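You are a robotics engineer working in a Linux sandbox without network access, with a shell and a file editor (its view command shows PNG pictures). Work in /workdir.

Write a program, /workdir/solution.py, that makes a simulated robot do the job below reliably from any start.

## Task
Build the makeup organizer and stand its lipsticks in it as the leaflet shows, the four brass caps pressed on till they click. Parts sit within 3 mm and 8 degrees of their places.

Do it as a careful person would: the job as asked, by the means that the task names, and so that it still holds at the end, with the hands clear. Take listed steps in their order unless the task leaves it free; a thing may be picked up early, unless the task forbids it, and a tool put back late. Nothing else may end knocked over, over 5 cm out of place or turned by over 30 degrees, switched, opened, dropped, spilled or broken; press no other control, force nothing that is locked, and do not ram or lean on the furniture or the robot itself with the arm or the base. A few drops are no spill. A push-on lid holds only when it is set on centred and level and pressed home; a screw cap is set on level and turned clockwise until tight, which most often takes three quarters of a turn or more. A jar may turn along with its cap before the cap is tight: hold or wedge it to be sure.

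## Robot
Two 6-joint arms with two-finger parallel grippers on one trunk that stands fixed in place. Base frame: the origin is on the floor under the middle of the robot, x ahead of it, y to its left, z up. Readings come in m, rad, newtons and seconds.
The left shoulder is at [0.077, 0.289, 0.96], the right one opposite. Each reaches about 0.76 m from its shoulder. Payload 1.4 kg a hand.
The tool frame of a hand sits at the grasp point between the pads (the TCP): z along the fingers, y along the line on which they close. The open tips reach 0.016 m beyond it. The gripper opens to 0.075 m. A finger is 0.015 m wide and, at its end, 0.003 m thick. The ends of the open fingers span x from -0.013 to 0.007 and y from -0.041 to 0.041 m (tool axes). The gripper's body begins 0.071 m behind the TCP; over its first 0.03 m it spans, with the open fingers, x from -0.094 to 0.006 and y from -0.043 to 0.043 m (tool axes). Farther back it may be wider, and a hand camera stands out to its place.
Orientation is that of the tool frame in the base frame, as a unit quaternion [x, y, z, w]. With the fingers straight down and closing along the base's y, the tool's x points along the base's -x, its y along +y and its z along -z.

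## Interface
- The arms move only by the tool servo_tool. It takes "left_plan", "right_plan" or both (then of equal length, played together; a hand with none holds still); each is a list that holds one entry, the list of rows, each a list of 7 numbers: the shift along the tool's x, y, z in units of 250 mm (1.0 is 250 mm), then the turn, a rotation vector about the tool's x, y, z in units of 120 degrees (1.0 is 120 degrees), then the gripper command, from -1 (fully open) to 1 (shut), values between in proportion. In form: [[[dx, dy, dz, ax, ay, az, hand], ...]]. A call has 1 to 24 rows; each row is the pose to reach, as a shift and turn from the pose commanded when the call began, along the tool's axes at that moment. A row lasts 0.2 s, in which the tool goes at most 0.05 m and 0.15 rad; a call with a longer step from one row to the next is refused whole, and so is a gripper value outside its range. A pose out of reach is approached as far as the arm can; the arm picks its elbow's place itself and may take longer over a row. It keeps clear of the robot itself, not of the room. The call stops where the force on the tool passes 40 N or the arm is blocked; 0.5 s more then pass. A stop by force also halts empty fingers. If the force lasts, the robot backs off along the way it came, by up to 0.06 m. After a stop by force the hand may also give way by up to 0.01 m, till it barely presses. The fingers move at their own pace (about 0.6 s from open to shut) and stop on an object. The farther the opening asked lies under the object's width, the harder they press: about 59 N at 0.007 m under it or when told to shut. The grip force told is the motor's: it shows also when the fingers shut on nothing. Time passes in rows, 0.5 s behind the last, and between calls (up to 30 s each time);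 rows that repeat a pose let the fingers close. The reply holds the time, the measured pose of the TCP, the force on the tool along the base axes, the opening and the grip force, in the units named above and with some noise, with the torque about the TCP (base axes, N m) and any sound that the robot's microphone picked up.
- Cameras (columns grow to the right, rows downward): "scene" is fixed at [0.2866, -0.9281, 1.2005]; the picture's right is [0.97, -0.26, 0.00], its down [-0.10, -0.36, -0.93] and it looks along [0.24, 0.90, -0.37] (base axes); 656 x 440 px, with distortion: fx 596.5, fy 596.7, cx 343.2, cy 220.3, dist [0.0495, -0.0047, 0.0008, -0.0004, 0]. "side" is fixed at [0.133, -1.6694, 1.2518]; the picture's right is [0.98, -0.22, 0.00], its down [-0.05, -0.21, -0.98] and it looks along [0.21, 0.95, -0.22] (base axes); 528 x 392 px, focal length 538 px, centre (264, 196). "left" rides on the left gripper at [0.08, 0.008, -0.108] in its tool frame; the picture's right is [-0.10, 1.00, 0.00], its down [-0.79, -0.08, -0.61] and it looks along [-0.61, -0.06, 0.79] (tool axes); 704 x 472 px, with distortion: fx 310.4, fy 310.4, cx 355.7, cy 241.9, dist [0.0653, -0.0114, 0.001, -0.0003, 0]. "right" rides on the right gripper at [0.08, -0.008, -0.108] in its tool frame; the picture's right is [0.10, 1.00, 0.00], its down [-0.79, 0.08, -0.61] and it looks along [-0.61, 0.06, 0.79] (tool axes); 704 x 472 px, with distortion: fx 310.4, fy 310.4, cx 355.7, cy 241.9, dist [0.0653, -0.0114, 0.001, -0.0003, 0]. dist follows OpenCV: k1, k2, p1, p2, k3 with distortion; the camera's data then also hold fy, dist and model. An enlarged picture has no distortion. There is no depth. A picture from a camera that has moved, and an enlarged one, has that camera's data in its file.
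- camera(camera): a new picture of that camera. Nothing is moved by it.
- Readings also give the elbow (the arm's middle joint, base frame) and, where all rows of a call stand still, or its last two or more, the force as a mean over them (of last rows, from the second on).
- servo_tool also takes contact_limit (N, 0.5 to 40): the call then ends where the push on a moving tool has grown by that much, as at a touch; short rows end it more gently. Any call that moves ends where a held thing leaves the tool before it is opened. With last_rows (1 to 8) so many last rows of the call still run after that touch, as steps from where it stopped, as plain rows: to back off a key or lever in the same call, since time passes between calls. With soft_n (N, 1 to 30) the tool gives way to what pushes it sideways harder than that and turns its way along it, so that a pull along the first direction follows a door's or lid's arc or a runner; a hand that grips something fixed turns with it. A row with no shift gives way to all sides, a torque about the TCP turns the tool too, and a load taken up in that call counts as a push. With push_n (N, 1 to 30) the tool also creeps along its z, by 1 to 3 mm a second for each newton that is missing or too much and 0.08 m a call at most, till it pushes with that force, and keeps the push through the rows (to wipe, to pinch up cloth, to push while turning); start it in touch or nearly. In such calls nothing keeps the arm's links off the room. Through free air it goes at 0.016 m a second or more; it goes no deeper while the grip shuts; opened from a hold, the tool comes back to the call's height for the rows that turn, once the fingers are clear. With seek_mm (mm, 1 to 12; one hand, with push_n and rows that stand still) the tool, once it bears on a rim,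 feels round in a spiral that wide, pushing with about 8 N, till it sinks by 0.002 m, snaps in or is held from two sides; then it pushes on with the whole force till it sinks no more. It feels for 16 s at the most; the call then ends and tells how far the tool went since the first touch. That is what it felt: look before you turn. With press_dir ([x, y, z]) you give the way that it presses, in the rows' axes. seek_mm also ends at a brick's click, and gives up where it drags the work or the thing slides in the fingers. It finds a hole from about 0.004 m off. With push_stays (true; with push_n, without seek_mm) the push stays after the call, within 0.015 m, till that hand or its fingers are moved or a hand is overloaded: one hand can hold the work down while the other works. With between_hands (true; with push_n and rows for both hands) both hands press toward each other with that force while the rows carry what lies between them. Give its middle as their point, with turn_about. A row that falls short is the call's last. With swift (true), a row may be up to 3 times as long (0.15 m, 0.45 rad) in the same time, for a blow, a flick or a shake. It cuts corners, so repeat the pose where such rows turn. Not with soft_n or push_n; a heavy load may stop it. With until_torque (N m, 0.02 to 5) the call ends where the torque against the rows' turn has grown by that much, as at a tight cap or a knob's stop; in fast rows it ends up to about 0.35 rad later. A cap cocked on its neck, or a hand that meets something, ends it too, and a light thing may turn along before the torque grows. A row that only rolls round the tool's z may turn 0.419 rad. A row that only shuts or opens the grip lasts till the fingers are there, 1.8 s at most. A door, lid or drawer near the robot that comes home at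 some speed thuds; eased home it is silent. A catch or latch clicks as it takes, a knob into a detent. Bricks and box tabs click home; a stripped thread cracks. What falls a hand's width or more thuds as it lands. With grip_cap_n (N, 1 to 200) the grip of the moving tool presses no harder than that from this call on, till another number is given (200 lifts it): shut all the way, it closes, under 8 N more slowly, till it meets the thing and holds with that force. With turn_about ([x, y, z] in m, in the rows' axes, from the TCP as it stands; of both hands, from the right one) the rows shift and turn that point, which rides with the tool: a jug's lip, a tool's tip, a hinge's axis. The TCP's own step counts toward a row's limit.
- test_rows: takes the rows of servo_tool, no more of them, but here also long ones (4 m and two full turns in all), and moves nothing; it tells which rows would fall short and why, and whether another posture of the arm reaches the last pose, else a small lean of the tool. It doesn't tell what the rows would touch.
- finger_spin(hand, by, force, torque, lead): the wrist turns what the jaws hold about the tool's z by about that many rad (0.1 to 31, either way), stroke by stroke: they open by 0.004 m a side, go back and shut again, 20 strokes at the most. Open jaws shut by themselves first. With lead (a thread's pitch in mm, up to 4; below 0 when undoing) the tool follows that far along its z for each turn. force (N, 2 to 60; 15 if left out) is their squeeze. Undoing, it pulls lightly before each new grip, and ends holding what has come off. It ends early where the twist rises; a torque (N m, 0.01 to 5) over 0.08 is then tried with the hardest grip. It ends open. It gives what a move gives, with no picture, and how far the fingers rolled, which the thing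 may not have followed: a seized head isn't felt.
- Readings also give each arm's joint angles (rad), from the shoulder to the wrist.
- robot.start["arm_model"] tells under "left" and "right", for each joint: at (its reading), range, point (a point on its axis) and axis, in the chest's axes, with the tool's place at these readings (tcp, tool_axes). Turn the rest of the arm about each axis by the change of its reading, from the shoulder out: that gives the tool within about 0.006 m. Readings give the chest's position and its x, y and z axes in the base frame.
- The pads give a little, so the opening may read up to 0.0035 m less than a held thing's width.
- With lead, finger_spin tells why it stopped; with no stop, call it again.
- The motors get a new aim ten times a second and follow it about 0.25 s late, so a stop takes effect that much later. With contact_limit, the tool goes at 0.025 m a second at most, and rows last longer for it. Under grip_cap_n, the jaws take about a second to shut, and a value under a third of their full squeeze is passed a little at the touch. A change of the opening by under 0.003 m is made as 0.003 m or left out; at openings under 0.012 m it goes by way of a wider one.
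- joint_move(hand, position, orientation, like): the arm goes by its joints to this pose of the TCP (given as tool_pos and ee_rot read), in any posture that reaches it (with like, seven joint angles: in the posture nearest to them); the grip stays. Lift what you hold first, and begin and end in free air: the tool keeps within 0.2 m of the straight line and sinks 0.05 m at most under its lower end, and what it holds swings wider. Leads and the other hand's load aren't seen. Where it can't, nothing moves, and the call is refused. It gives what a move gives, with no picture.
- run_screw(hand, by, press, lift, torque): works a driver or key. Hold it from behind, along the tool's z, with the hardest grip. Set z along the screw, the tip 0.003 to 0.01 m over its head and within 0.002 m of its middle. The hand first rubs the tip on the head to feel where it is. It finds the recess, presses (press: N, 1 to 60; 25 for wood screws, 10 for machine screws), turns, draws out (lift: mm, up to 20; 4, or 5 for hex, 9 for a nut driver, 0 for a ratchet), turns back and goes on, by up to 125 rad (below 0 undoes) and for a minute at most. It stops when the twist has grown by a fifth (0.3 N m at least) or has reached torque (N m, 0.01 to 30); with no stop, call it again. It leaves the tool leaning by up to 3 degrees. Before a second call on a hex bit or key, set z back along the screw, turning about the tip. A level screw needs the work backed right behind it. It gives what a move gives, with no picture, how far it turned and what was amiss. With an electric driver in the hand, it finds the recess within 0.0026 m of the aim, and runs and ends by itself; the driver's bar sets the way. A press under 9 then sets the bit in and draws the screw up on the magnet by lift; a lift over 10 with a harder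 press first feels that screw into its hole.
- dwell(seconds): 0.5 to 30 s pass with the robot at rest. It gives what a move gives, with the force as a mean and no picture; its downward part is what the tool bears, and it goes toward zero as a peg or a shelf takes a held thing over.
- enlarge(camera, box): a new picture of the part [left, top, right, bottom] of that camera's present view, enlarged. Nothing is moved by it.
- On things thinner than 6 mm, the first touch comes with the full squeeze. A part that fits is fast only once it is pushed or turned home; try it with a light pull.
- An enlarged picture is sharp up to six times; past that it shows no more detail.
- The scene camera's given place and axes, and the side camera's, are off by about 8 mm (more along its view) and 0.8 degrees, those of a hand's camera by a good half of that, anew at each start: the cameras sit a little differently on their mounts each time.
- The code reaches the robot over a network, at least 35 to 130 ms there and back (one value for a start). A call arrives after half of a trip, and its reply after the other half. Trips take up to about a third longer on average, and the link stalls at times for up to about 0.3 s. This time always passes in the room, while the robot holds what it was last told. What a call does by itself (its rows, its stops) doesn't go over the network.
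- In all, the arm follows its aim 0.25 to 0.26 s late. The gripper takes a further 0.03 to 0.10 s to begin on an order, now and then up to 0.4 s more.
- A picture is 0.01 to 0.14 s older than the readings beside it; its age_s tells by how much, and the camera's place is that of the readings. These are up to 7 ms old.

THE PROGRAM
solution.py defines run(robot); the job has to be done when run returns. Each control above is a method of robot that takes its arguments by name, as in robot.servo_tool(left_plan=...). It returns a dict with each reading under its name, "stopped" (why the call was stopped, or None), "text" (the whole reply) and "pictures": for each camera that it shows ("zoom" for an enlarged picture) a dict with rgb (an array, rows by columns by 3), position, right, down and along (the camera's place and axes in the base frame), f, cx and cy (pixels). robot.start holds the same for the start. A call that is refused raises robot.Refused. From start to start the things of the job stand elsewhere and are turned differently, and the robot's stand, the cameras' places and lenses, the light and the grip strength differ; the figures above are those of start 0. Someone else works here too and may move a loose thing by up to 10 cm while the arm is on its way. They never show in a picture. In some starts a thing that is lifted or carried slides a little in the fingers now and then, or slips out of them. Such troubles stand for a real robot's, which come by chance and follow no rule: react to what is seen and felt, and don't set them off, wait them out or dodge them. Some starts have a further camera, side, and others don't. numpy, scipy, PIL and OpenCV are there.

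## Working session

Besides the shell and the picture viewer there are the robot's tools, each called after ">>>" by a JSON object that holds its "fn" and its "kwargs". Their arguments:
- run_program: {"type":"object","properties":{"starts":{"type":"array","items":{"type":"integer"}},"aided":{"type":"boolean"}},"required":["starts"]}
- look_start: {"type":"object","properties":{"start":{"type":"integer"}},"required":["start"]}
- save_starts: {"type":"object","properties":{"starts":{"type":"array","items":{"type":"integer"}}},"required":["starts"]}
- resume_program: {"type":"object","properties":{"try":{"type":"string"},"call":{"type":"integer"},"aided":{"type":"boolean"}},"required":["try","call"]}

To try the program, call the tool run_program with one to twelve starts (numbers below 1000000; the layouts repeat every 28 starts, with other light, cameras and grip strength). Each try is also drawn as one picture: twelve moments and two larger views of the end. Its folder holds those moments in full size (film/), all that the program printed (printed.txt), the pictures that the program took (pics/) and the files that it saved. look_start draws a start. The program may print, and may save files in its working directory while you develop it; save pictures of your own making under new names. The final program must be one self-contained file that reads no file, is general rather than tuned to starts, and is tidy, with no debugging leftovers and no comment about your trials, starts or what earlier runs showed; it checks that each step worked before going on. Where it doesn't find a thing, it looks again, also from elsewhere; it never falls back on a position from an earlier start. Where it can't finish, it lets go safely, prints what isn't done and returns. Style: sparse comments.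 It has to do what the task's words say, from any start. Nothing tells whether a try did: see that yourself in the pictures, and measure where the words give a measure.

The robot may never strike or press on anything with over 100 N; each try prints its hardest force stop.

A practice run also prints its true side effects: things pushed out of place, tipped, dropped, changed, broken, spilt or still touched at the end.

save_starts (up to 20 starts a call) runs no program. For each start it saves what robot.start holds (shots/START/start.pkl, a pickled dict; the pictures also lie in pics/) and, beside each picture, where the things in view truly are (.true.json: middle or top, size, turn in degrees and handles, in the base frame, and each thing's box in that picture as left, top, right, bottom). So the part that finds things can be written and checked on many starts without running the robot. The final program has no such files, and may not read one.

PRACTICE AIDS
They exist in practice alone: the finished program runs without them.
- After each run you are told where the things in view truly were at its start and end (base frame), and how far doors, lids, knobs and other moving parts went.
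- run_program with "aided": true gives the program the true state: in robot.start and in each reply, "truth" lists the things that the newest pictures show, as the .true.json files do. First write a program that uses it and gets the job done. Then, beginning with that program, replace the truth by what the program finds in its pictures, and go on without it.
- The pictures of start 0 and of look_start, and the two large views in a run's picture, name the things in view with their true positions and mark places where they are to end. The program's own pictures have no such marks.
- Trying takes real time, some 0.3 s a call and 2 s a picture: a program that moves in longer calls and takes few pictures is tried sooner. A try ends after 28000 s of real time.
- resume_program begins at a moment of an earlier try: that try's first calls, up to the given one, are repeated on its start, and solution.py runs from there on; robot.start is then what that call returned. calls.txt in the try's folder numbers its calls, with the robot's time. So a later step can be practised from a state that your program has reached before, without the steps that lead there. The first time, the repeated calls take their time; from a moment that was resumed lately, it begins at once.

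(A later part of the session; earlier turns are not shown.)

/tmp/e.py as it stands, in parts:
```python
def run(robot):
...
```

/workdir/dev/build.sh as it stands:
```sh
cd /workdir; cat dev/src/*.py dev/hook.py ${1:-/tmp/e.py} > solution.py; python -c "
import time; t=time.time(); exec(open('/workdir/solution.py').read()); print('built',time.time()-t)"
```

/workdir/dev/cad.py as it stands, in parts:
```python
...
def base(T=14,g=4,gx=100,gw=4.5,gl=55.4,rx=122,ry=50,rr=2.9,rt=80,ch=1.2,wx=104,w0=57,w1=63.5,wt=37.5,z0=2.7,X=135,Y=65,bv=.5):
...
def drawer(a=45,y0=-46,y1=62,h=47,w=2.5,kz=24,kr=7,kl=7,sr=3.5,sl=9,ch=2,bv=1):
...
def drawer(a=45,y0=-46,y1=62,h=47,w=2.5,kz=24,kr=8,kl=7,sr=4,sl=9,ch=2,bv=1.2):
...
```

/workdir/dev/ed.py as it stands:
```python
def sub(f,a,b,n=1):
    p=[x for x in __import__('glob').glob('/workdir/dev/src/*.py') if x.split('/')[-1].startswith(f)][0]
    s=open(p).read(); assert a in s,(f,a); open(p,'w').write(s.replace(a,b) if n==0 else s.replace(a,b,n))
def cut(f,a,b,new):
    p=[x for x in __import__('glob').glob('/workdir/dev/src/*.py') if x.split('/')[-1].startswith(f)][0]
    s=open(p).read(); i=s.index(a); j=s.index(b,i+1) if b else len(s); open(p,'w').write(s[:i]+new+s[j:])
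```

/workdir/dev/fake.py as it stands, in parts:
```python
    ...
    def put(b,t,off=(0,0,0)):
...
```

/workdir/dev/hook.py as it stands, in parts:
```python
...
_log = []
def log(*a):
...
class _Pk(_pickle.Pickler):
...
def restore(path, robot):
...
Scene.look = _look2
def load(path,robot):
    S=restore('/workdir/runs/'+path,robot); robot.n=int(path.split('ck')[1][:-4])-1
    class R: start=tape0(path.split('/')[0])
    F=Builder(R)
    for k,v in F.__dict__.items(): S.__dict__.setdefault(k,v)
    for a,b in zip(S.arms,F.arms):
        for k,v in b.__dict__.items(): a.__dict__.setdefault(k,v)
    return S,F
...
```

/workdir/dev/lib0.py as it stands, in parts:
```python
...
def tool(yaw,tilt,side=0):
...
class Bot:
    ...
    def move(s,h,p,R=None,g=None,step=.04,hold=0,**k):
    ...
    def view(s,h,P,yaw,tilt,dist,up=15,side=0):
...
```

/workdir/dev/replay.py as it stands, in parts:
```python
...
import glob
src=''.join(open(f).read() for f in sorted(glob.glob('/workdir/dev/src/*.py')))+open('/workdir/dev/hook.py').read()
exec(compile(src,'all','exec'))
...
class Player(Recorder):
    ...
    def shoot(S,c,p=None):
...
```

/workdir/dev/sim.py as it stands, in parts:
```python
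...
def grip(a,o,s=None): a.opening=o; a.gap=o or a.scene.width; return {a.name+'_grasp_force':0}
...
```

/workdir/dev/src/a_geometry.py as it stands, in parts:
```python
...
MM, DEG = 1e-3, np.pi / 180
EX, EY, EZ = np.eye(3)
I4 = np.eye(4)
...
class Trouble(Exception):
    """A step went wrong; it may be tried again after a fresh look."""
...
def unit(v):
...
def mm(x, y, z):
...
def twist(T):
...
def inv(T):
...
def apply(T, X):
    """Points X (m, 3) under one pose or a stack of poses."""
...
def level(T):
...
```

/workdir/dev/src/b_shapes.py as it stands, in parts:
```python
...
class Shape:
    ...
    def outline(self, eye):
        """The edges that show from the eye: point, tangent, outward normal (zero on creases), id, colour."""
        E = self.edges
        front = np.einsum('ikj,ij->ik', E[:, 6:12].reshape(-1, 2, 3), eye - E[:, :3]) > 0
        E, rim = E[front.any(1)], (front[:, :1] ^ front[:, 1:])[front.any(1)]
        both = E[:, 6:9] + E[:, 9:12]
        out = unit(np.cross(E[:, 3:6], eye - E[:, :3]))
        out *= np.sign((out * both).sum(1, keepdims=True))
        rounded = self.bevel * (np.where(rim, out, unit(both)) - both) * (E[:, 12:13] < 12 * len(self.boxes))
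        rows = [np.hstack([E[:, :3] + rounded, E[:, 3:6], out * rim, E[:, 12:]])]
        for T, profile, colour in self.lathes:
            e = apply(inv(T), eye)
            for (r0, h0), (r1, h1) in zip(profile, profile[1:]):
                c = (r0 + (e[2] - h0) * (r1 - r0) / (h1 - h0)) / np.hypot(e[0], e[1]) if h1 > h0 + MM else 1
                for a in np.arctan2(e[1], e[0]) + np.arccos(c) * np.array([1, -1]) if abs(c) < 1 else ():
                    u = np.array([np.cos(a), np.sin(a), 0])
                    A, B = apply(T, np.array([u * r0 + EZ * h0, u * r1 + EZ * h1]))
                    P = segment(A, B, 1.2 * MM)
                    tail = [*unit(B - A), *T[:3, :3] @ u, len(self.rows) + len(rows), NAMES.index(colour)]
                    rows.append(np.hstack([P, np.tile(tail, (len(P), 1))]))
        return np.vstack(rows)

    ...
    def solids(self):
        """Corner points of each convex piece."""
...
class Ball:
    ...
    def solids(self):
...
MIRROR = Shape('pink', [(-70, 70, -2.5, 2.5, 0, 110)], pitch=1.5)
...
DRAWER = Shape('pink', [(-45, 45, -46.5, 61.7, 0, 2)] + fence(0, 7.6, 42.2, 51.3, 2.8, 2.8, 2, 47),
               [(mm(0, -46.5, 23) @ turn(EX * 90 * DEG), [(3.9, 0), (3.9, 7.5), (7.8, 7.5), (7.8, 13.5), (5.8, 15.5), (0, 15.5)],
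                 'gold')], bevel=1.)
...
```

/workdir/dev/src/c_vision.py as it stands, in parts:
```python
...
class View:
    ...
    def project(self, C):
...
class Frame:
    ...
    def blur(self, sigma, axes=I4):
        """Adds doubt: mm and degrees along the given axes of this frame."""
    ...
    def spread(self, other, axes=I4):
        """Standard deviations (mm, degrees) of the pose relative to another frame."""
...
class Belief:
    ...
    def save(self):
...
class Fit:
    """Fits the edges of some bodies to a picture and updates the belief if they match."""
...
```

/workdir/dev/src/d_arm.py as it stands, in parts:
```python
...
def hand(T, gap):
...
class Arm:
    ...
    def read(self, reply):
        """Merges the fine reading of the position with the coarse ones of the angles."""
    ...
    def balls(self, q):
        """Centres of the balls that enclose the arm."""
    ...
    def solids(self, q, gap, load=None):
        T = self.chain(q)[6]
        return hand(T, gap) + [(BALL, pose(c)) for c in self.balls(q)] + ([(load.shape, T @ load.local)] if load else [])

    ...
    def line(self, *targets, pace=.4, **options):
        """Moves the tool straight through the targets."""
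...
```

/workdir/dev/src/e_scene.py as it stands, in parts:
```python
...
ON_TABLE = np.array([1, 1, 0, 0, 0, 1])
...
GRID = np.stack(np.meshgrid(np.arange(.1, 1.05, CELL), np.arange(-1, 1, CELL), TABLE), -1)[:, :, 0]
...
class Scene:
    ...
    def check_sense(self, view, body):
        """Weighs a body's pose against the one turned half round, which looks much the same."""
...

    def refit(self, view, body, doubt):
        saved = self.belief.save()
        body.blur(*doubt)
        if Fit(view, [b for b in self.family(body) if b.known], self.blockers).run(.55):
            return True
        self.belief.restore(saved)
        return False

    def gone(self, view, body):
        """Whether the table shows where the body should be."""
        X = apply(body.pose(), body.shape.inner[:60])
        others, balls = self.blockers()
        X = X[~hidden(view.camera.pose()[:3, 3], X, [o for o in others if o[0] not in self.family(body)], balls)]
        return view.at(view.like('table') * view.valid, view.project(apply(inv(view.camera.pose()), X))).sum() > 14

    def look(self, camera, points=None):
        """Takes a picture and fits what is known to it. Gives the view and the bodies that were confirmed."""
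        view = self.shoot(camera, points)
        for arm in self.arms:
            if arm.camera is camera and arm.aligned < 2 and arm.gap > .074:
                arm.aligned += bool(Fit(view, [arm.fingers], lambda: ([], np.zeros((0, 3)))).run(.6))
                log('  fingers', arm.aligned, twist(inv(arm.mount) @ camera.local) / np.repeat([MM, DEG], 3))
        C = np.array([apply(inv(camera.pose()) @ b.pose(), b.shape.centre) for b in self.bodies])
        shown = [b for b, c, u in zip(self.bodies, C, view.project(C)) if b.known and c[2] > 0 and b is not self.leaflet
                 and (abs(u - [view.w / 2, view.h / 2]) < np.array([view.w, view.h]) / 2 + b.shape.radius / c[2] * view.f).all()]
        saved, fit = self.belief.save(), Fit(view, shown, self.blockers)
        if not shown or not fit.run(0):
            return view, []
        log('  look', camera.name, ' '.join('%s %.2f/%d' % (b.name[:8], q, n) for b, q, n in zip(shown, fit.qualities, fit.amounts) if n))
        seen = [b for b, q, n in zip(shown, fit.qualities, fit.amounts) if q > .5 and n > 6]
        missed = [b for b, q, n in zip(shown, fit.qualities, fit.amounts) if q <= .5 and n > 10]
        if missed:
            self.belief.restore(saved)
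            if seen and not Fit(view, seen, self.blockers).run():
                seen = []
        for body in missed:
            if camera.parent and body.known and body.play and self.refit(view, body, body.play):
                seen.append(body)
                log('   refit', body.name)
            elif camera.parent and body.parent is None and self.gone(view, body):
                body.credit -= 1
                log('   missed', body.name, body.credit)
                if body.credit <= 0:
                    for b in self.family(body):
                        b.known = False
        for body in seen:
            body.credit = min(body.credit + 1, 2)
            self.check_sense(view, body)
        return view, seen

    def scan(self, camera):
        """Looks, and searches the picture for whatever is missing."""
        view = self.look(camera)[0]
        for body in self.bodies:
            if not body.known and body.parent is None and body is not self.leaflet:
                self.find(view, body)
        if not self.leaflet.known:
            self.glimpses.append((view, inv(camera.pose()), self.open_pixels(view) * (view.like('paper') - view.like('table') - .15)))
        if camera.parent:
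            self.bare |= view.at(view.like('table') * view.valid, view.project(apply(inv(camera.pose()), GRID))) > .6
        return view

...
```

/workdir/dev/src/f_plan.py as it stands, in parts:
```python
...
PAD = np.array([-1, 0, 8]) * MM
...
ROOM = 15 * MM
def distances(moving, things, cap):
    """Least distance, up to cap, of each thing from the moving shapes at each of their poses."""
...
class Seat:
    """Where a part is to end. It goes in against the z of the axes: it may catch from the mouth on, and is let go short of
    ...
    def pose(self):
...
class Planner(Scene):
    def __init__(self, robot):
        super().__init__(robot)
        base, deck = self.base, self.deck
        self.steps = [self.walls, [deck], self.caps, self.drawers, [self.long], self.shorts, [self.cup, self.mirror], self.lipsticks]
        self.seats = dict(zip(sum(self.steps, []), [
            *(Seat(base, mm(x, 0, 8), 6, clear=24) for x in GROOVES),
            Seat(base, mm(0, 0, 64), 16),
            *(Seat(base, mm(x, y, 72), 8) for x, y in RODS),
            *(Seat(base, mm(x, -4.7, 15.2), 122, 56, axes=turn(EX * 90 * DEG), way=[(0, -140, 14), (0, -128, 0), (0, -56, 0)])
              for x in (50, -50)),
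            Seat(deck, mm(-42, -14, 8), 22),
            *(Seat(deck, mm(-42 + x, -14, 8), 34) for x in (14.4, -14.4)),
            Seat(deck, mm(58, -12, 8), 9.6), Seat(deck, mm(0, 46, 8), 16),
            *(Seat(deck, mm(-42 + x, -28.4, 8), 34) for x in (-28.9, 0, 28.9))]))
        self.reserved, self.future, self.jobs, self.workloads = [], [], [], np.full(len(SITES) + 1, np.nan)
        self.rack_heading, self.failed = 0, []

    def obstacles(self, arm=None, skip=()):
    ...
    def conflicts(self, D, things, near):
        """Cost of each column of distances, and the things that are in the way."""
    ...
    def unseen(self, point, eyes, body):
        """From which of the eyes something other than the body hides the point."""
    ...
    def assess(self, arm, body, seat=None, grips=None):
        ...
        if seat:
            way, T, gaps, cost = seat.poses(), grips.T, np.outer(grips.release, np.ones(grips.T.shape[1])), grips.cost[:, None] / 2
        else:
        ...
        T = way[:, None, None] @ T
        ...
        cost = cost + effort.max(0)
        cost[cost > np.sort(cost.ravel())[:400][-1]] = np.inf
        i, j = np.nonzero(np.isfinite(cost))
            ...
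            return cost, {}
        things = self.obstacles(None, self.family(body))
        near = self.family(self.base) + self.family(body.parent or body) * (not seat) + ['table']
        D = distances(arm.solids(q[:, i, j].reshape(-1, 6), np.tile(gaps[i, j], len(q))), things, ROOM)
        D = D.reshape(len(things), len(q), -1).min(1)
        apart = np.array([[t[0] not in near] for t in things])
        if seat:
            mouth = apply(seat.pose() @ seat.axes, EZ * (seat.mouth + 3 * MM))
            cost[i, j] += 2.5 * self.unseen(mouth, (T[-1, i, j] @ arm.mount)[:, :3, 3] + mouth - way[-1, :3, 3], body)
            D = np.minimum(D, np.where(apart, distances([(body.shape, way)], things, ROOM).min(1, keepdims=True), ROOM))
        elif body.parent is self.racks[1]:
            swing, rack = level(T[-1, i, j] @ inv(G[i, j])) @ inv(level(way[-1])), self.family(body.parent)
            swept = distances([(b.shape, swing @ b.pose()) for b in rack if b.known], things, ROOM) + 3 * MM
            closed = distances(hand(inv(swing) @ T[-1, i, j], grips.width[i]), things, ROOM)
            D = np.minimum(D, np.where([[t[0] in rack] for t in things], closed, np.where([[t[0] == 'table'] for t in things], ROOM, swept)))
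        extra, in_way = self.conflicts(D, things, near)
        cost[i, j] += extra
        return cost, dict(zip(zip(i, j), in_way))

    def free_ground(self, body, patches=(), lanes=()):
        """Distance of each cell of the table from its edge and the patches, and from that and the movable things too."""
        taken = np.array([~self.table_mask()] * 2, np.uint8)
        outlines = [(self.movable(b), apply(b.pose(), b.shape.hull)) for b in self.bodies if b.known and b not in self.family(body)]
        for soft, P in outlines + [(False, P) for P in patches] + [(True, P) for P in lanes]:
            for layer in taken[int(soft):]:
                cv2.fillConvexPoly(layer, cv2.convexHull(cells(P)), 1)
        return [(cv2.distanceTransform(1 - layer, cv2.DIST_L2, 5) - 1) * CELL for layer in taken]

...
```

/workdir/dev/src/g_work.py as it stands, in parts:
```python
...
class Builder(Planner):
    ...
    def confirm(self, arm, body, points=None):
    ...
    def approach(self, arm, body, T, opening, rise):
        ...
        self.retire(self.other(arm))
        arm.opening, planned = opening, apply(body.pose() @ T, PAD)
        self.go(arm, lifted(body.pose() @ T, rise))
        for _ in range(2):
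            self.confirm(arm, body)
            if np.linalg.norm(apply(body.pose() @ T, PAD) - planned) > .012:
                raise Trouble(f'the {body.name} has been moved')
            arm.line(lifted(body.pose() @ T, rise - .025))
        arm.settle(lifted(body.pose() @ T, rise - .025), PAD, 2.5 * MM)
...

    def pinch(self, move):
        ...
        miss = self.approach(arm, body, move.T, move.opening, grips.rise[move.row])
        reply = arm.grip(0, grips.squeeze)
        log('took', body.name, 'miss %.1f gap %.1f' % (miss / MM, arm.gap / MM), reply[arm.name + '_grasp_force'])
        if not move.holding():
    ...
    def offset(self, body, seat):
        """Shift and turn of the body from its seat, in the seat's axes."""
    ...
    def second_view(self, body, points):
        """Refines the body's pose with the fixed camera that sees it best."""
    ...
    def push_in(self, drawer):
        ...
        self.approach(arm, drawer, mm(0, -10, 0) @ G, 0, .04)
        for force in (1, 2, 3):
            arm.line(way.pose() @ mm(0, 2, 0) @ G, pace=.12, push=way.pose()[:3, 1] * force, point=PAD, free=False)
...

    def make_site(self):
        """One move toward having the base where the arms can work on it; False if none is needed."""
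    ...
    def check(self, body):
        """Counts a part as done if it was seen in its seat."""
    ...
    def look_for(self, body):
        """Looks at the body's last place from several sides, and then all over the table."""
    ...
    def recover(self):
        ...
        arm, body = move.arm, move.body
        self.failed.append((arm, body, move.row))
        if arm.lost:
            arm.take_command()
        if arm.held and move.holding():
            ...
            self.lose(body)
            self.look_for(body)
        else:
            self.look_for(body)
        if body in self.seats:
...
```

View /tmp/m.png

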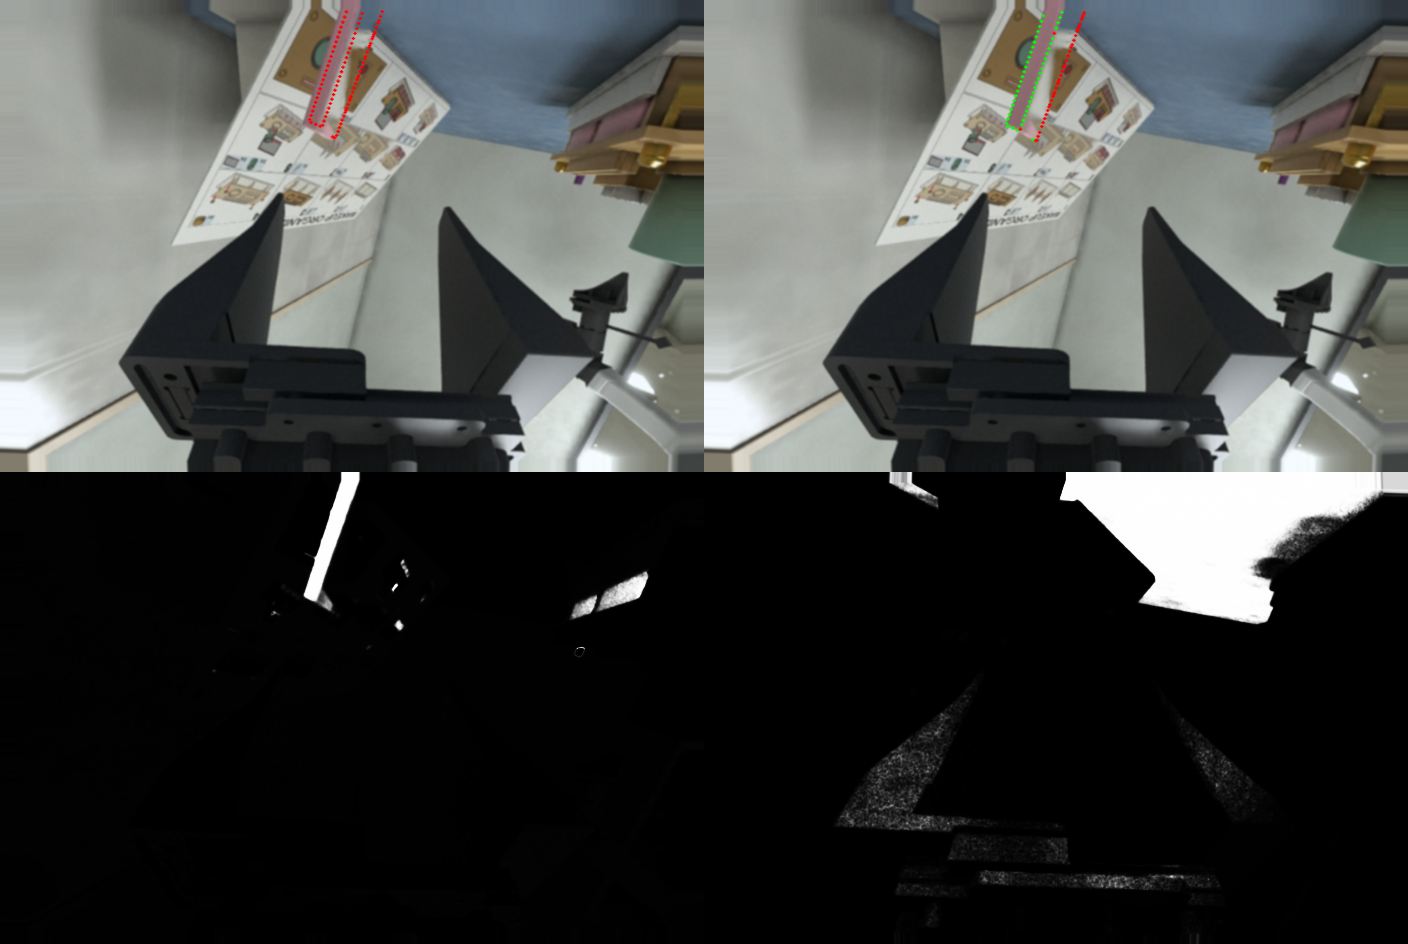

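```bash
cd /workdir; cat > /tmp/p.py <<'E'
from ed import *
sub('d','''for c in self.balls(q)] +''','''for c in self.balls(q)[2:]] +''')
# mirror glass
sub('b','''        front = np.einsum('ikj,ij->ik', E[:, 6:12].reshape(-1, 2, 3), eye - E[:, :3]) > 0
''','''        facing = np.einsum('ikj,ij->ik', E[:, 6:12].reshape(-1, 2, 3), unit(eye - E[:, :3]))
        front = facing > np.where((E[:, [7, 10]] < 0) & (facing[:, ::-1] <= 0) & (self is MIRROR), .3, 0)
''')
# assess in chunks
cut('f','''        cost[cost > np.sort''','''    def free_ground''','''        things = self.obstacles(None, self.family(body))
        near = self.family(self.base) + self.family(body.parent or body) * (not seat) + ['table']
        order, found, in_way = np.argsort(cost.ravel())[:np.isfinite(cost).sum()], np.full_like(cost, np.inf), {}
        for first in range(0, min(len(order), 2400), 300):
            i, j = np.unravel_index(order[first:first + 300], cost.shape)
            D = distances(arm.solids(q[:, i, j].reshape(-1, 6), np.tile(gaps[i, j], len(q))), things, ROOM)
            D = D.reshape(len(things), len(q), -1).min(1)
            if seat:
                mouth = apply(seat.pose() @ seat.axes, EZ * (seat.mouth + 3 * MM))
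                cost[i, j] += 2.5 * self.unseen(mouth, (T[-1, i, j] @ arm.mount)[:, :3, 3] + mouth - way[-1, :3, 3], body)
                part = distances([(body.shape, way)], things, ROOM).min(1, keepdims=True)
                D = np.minimum(D, np.where([[t[0] in near] for t in things], ROOM, part))
            elif body.parent is self.racks[1]:
                swing, rack = level(T[-1, i, j] @ inv(G[i, j])) @ inv(level(way[-1])), self.family(body.parent)
                swept = distances([(b.shape, swing @ b.pose()) for b in rack if b.known], things, ROOM) + 3 * MM
                closed = distances(hand(inv(swing) @ T[-1, i, j], grips.width[i]), things, ROOM)
                D = np.minimum(D, np.where([[t[0] in rack] for t in things], closed, np.where([[t[0] == 'table'] for t in things], ROOM, swept)))
            extra, hits = self.conflicts(D, things, near)
            found[i, j] = cost[i, j] + extra
            in_way.update(zip(zip(i, j), hits))
            if np.isfinite(found).sum() > 25:
                break
        return found, in_way

''')
# fit acceptance
cut('e','''    def refit(self''','''    def gone(self''','''    def refit(self, view, body, quality):
        """Fits a body that may have moved; True if it then matches clearly better."""
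        saved, results = self.belief.save(), []
        for _ in range(3):
            body.blur(*body.play)
            fit = Fit(view, [b for b in self.family(body) if b.known], self.blockers)
            if fit.run(max(.42, quality + .08)):
                results.append((fit.evidence, self.belief.save()))
            self.belief.restore(saved)
            if fit.quality > .62:
                break
        if results:
            self.belief.restore(max(results, key=lambda r: r[0])[1])
        return bool(results)

''')
cut('e','''        view = self.shoot(camera, points)
        for arm in self.arms:
            if arm.camera is camera and arm.aligned''','''    def scan(self''','''        view = self.shoot(camera, points)
        self.seen = self.digest(view)
        return view, self.seen

    def digest(self, view):
        camera = view.camera
        for arm in self.arms:
            if arm.camera is camera and arm.aligned < 2 and arm.gap > .074:
                arm.aligned += bool(Fit(view, [arm.fingers], lambda: ([], np.zeros((0, 3)))).run(.6))
                log('  fingers', arm.aligned, twist(inv(arm.mount) @ camera.local) / np.repeat([MM, DEG], 3))
        C = np.array([apply(inv(camera.pose()) @ b.pose(), b.shape.centre) for b in self.bodies])
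        shown = [b for b, c, u in zip(self.bodies, C, view.project(C)) if b.known and c[2] > 0 and b is not self.leaflet
                 and (abs(u - [view.w / 2, view.h / 2]) < np.array([view.w, view.h]) / 2 + b.shape.radius / c[2] * view.f).all()]
        saved, fit = self.belief.save(), Fit(view, shown, self.blockers)
        if not shown or not fit.run(0):
            return []
        log('  look', camera.name, ' '.join('%s %.2f/%d' % (b.name[:8], q, n) for b, q, n in zip(shown, fit.qualities, fit.amounts) if n))
        quality, amount = dict(zip(shown, fit.qualities)), dict(zip(shown, fit.amounts))
        for body in shown:
            family = [b for b in self.family(body) if b in shown]
            quality[body] = max(quality[body], sum(quality[b] * amount[b] for b in family) / (sum(amount[b] for b in family) + 1e-9))
        seen = [b for b in shown if quality[b] > .5 and amount[b] > 6]
        missed = [b for b in shown if quality[b] <= .5 and amount[b] > 10]
        if missed:
            self.belief.restore(saved)
            if seen and not Fit(view, seen, self.blockers).run():
                seen = []
        for body in missed if camera.parent else ():
            if body.known and body.play and amount[body] > 16 and self.refit(view, body, quality[body]):
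                seen.append(body)
                log('   refit', body.name)
            elif self.gone(view, body):
                body.credit -= body.parent is None
                log('   missed', body.name, body.credit)
                if body.credit <= 0 and body.parent is None:
                    for b in self.family(body):
                        b.known = False
            elif quality[body] > .36 and amount[body] > 40 and Fit(view, [body], self.blockers).run(.36):
                seen.append(body)
                log('   faint', body.name)
        for body in seen:
            body.credit = min(body.credit + 1, 2)
            self.check_sense(view, body)
        return seen

''')
sub('e','''self.bare, self.glimpses, self.sounds = np.zeros(GRID.shape[:2], np.uint8), [], \'\'''','''self.bare, self.glimpses, self.seen, self.sounds = np.zeros(GRID.shape[:2], np.uint8), [], [], \'\'''')
# approach
sub('g','''        arm.opening, planned = opening, apply(body.pose() @ T, PAD)
''','''        arm.opening, planned = opening, body.pose() @ T
''')
sub('g','''            if np.linalg.norm(apply(body.pose() @ T, PAD) - planned) > .012:
                raise Trouble(f'the {body.name} has been moved')
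''','''            change = twist(inv(planned) @ body.pose() @ T)
            if np.linalg.norm(change[:3]) > .012 or np.linalg.norm(change[3:]) > 7 * DEG and len(body.shape.boxes):
                raise Trouble(f'the {body.name} has moved')
''')
sub('g','''        else:
            self.confirm(arm, body)
        log('placed\'''','''        elif body not in self.look(arm.camera)[1]:
            self.look_for(body)
        log('placed\'''')
sub('g','''        else:
            self.look_for(body)
        if body in self.seats:''','''        elif body not in self.seen:
            self.look_for(body)
        if body in self.seats:''')
sub('g','''        self.failed.append((arm, body, move.row))
''','''        self.failed.append((arm, body, move.row))
        self.sounds = ''
''')
sub('g','''        reply = arm.grip(0, grips.squeeze)
''','''        self.seen, reply = [], arm.grip(0, grips.squeeze)
''')
cut('g','''        for force in (1, 2, 3):''','''    def make_site''','''        arm.line(way.pose() @ mm(0, 2, 0) @ G, pace=.12, push=way.pose()[:3, 1] * (1.5 + len(self.failed) % 3), point=PAD, free=False)
        log('   pushed', twist(inv(way.pose()) @ arm.tool.pose() @ inv(G)) / np.repeat([MM, DEG], 3))
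        left = np.clip(-(inv(way.pose()) @ arm.tool.pose() @ inv(G))[1, 3], 0, out * MM)
        drawer.put(self.base, way.T @ pose(-EY * left), [.5, 1.5, .1, .1, .1, .4])
        drawer.play = (.5, 8, .1, .1, .1, .4), I4
        self.base.blur(ON_TABLE * 2)
        arm.line(way.pose() @ pose(-EY * (left + .015)) @ G, way.pose() @ pose([0, -left - .02, .045]) @ G, pace=.25)
        self.look(arm.camera)
        self.second_view(drawer, apply(drawer.pose(), DRAWER.hull))
        log('   drawer', self.offset(drawer, seat) / np.repeat([MM, DEG], 3), drawer.spread(self.base))
        if self.offset(drawer, seat)[2] > 1.8 * MM:
            raise Trouble('the drawer is not shut')
        drawer.put(self.base, way.T, .3)
        self.check(drawer)

''')
sub('g','''(1.5 + len(self.failed) % 3)''','''min(1.5 + sum(drawer in f for f in self.failed), 4)''')
sub('f','''Seat(base, mm(x, -4.7, 15.2), 122, 56,''','''Seat(base, mm(x, -5.4, 15.2), 122, 56,''')
E
PYTHONPATH=dev python /tmp/p.py
python - <<'E'
s=open('/workdir/dev/hook.py').read()
s=s.replace('''def load(path''','''_digest = Scene.digest
def _digest2(S, view):
    if type(S.robot) is not Recorder: return _digest(S, view)
    import io; buf = io.BytesIO(); g, S.glimpses = S.glimpses, []; _Pk(buf).dump(S); S.glimpses = g
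    at = _log[0].tell() if _log else 0; seen = _digest(S, view)
    text = open('log.txt').read()[at:] if _log else ''
    if any(w in text for w in ('refit', 'missed', 'faint')) or any(a.held and a.held not in seen for a in S.arms) or S.move and S.move.body not in seen:
        open('snap%d.pkl' % S.robot.n, 'wb').write(buf.getvalue())
    return seen
Scene.digest = _digest2
def load(path''')
open('/workdir/dev/hook.py','w').write(s)
E
sh dev/build.sh; cd /workdir; (OMP_NUM_THREADS=1 python dev/sim.py 1 4 5 7 9 11 12 14 > /tmp/sim1.txt 2>&1 &  OMP_NUM_THREADS=1 python dev/sim.py 15 16 19 20 21 22 23 24 25 27 > /tmp/sim2.txt 2>&1; wait); cat /tmp/sim[12].txt | grep -v "^site" | cut -c1-200
```

```text
built 1.3715150356292725
Still running in the background as job /tmp/bash_jobs.1000/cedf53138b5b (pid 6387).
```

```bash
cd /workdir; ls; wc -l dev/src/*.py dev/hook.py; cat /tmp/bash_jobs.1000/cedf53138b5b/stdout | tail -40; cat /tmp/e.py; free -m; nproc
```

```text
dev
pics
runs
shots
solution.py
start0
   104 dev/src/a_geometry.py
   234 dev/src/b_shapes.py
   296 dev/src/c_vision.py
   250 dev/src/d_arm.py
   302 dev/src/e_scene.py
   423 dev/src/f_plan.py
   414 dev/src/g_work.py
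    93 dev/hook.py
  2116 total
    purple lipstick seat right min 3.5 n 128 {'red lipstick': 51, 'orange lipstick': 104, 'cup': 11, 'deck': 5, 'mirror': 2, 'base': 2}
14 ok                                 moves 19 parks 1 drags 1 base 0.44 -0.02 -79 rack 5 mm -15 deg worst 3.1 long divi  66s
15 ok                                 moves 20 parks 2 drags 1 base 0.46 -0.04 -89 rack 34 mm -31 deg worst 5.3 mirror ri  80s
16 no way to move the long divider    moves 13 parks 3 drags 1 base 0.44 -0.02 -89 rack 0 mm 0 deg worst 1.8 deck left  63s
    long divider [ 0.67 -0.3 ] left min inf n 0 {}
    long divider seat left min 0.3 n 38 {}
    long divider [ 0.67 -0.3 ] right min inf n 639 {'mirror': 586, 'short divider': 402, 'wall rack': 314, 'table': 253}
    long divider seat right min 0.3 n 33 {'deck': 10, 'drawer': 4, 'wall': 2}
19 no way to move the long divider    moves 13 parks 3 drags 1 base 0.46 -0.02 -29 rack 0 mm 0 deg worst 2.5 deck left  37s
    long divider [ 0.66 -0.27] left min inf n 0 {}
    long divider seat left min 0.2 n 33 {}
    long divider [ 0.66 -0.27] right min inf n 585 {'deck': 80, 'mirror': 526, 'wall rack': 288, 'base': 65, 'table': 237, 'leaflet': 101, 'short divider': 66}
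    long divider seat right min 0.3 n 50 {}
20 no way to move the long divider    moves 14 parks 4 drags 1 base 0.46 -0.06 -99 rack 0 mm 0 deg worst 1.4 deck left  58s
    long divider [ 0.75 -0.27] left min inf n 0 {}
    long divider seat left min 0.5 n 40 {}
    long divider [ 0.75 -0.27] right min inf n 102 {'table': 88, 'leaflet': 77, 'mirror': 81}
    long divider seat right min 0.3 n 33 {'deck': 10, 'drawer': 4, 'wall': 2}
21 no way to move the long divider    moves 13 parks 3 drags 1 base 0.46 -0.06 0 rack 0 mm 0 deg worst 1.8 wall righ  36s
    long divider [ 0.68 -0.32] left min inf n 0 {}
    long divider seat left min 0.4 n 29 {}
    long divider [ 0.68 -0.32] right min inf n 433 {'mirror': 378, 'table': 216, 'leaflet': 232}
    long divider seat right min 0.2 n 36 {}
22 no way to move the deck            moves 6 parks 2 drags 1 base 0.46 0.04 -89 rack 0 mm 0 deg worst 1.7 wall righ  44s
    deck [0.73 0.4 ] left min inf n 1 {'table': 1}
    deck seat left min 0.2 n 87 {'drawer': 2}
    deck [0.73 0.4 ] right min inf n 0 {}
    deck seat right min 0.4 n 46 {'wall rack': 1}
23 ok                                 moves 22 parks 4 drags 1 base 0.44 0.06 -69 rack 10 mm -55 deg worst 12.8 mirror ri  83s
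24 no way to move the long divider    moves 11 parks 1 drags 1 base 0.46 -0.02 -90 rack 0 mm 0 deg worst 1.8 cap left   47s
    long divider [ 0.71 -0.19] left min inf n 0 {}
    long divider seat left min 0.3 n 39 {'orange lipstick': 7}
    long divider [ 0.71 -0.19] right min inf n 272 {'mirror': 231, 'table': 161, 'leaflet': 242, 'wall rack': 132, 'short divider': 38, 'cup': 49}
    long divider seat right min 0.4 n 31 {'deck': 10, 'wall': 2, 'drawer': 4}
25 no way to move the long divider    moves 13 parks 3 drags 1 base 0.46 0.04 -79 rack 0 mm 0 deg worst 2.5 cap left   55s
    long divider [ 0.69 -0.12] left min inf n 10 {'leaflet': 10, 'table': 10, 'mirror': 2, 'deck': 1, 'base': 2}
    long divider seat left min 0.2 n 38 {}
    long divider [ 0.69 -0.12] right min inf n 294 {'leaflet': 191, 'mirror': 251, 'table': 172, 'wall rack': 108, 'cap': 7, 'deck': 7, 'base': 23, 'wall': 1}
    long divider seat right min 0.6 n 30 {'deck': 10, 'wall': 2, 'drawer': 4}
27 ok                                 moves 20 parks 2 drags 1 base 0.46 -0.10 -89 rack 36 mm -7 deg worst 7.6 long divi  76s
def run(robot):
    robot=Recorder(robot); S,F=load('019_start0/ck552.pkl',robot)
    loop(S,3)
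               total        used        free      shared  buff/cache   available
Mem:            3984         327        3515          13         365        3656
Swap:              0           0           0
2
```

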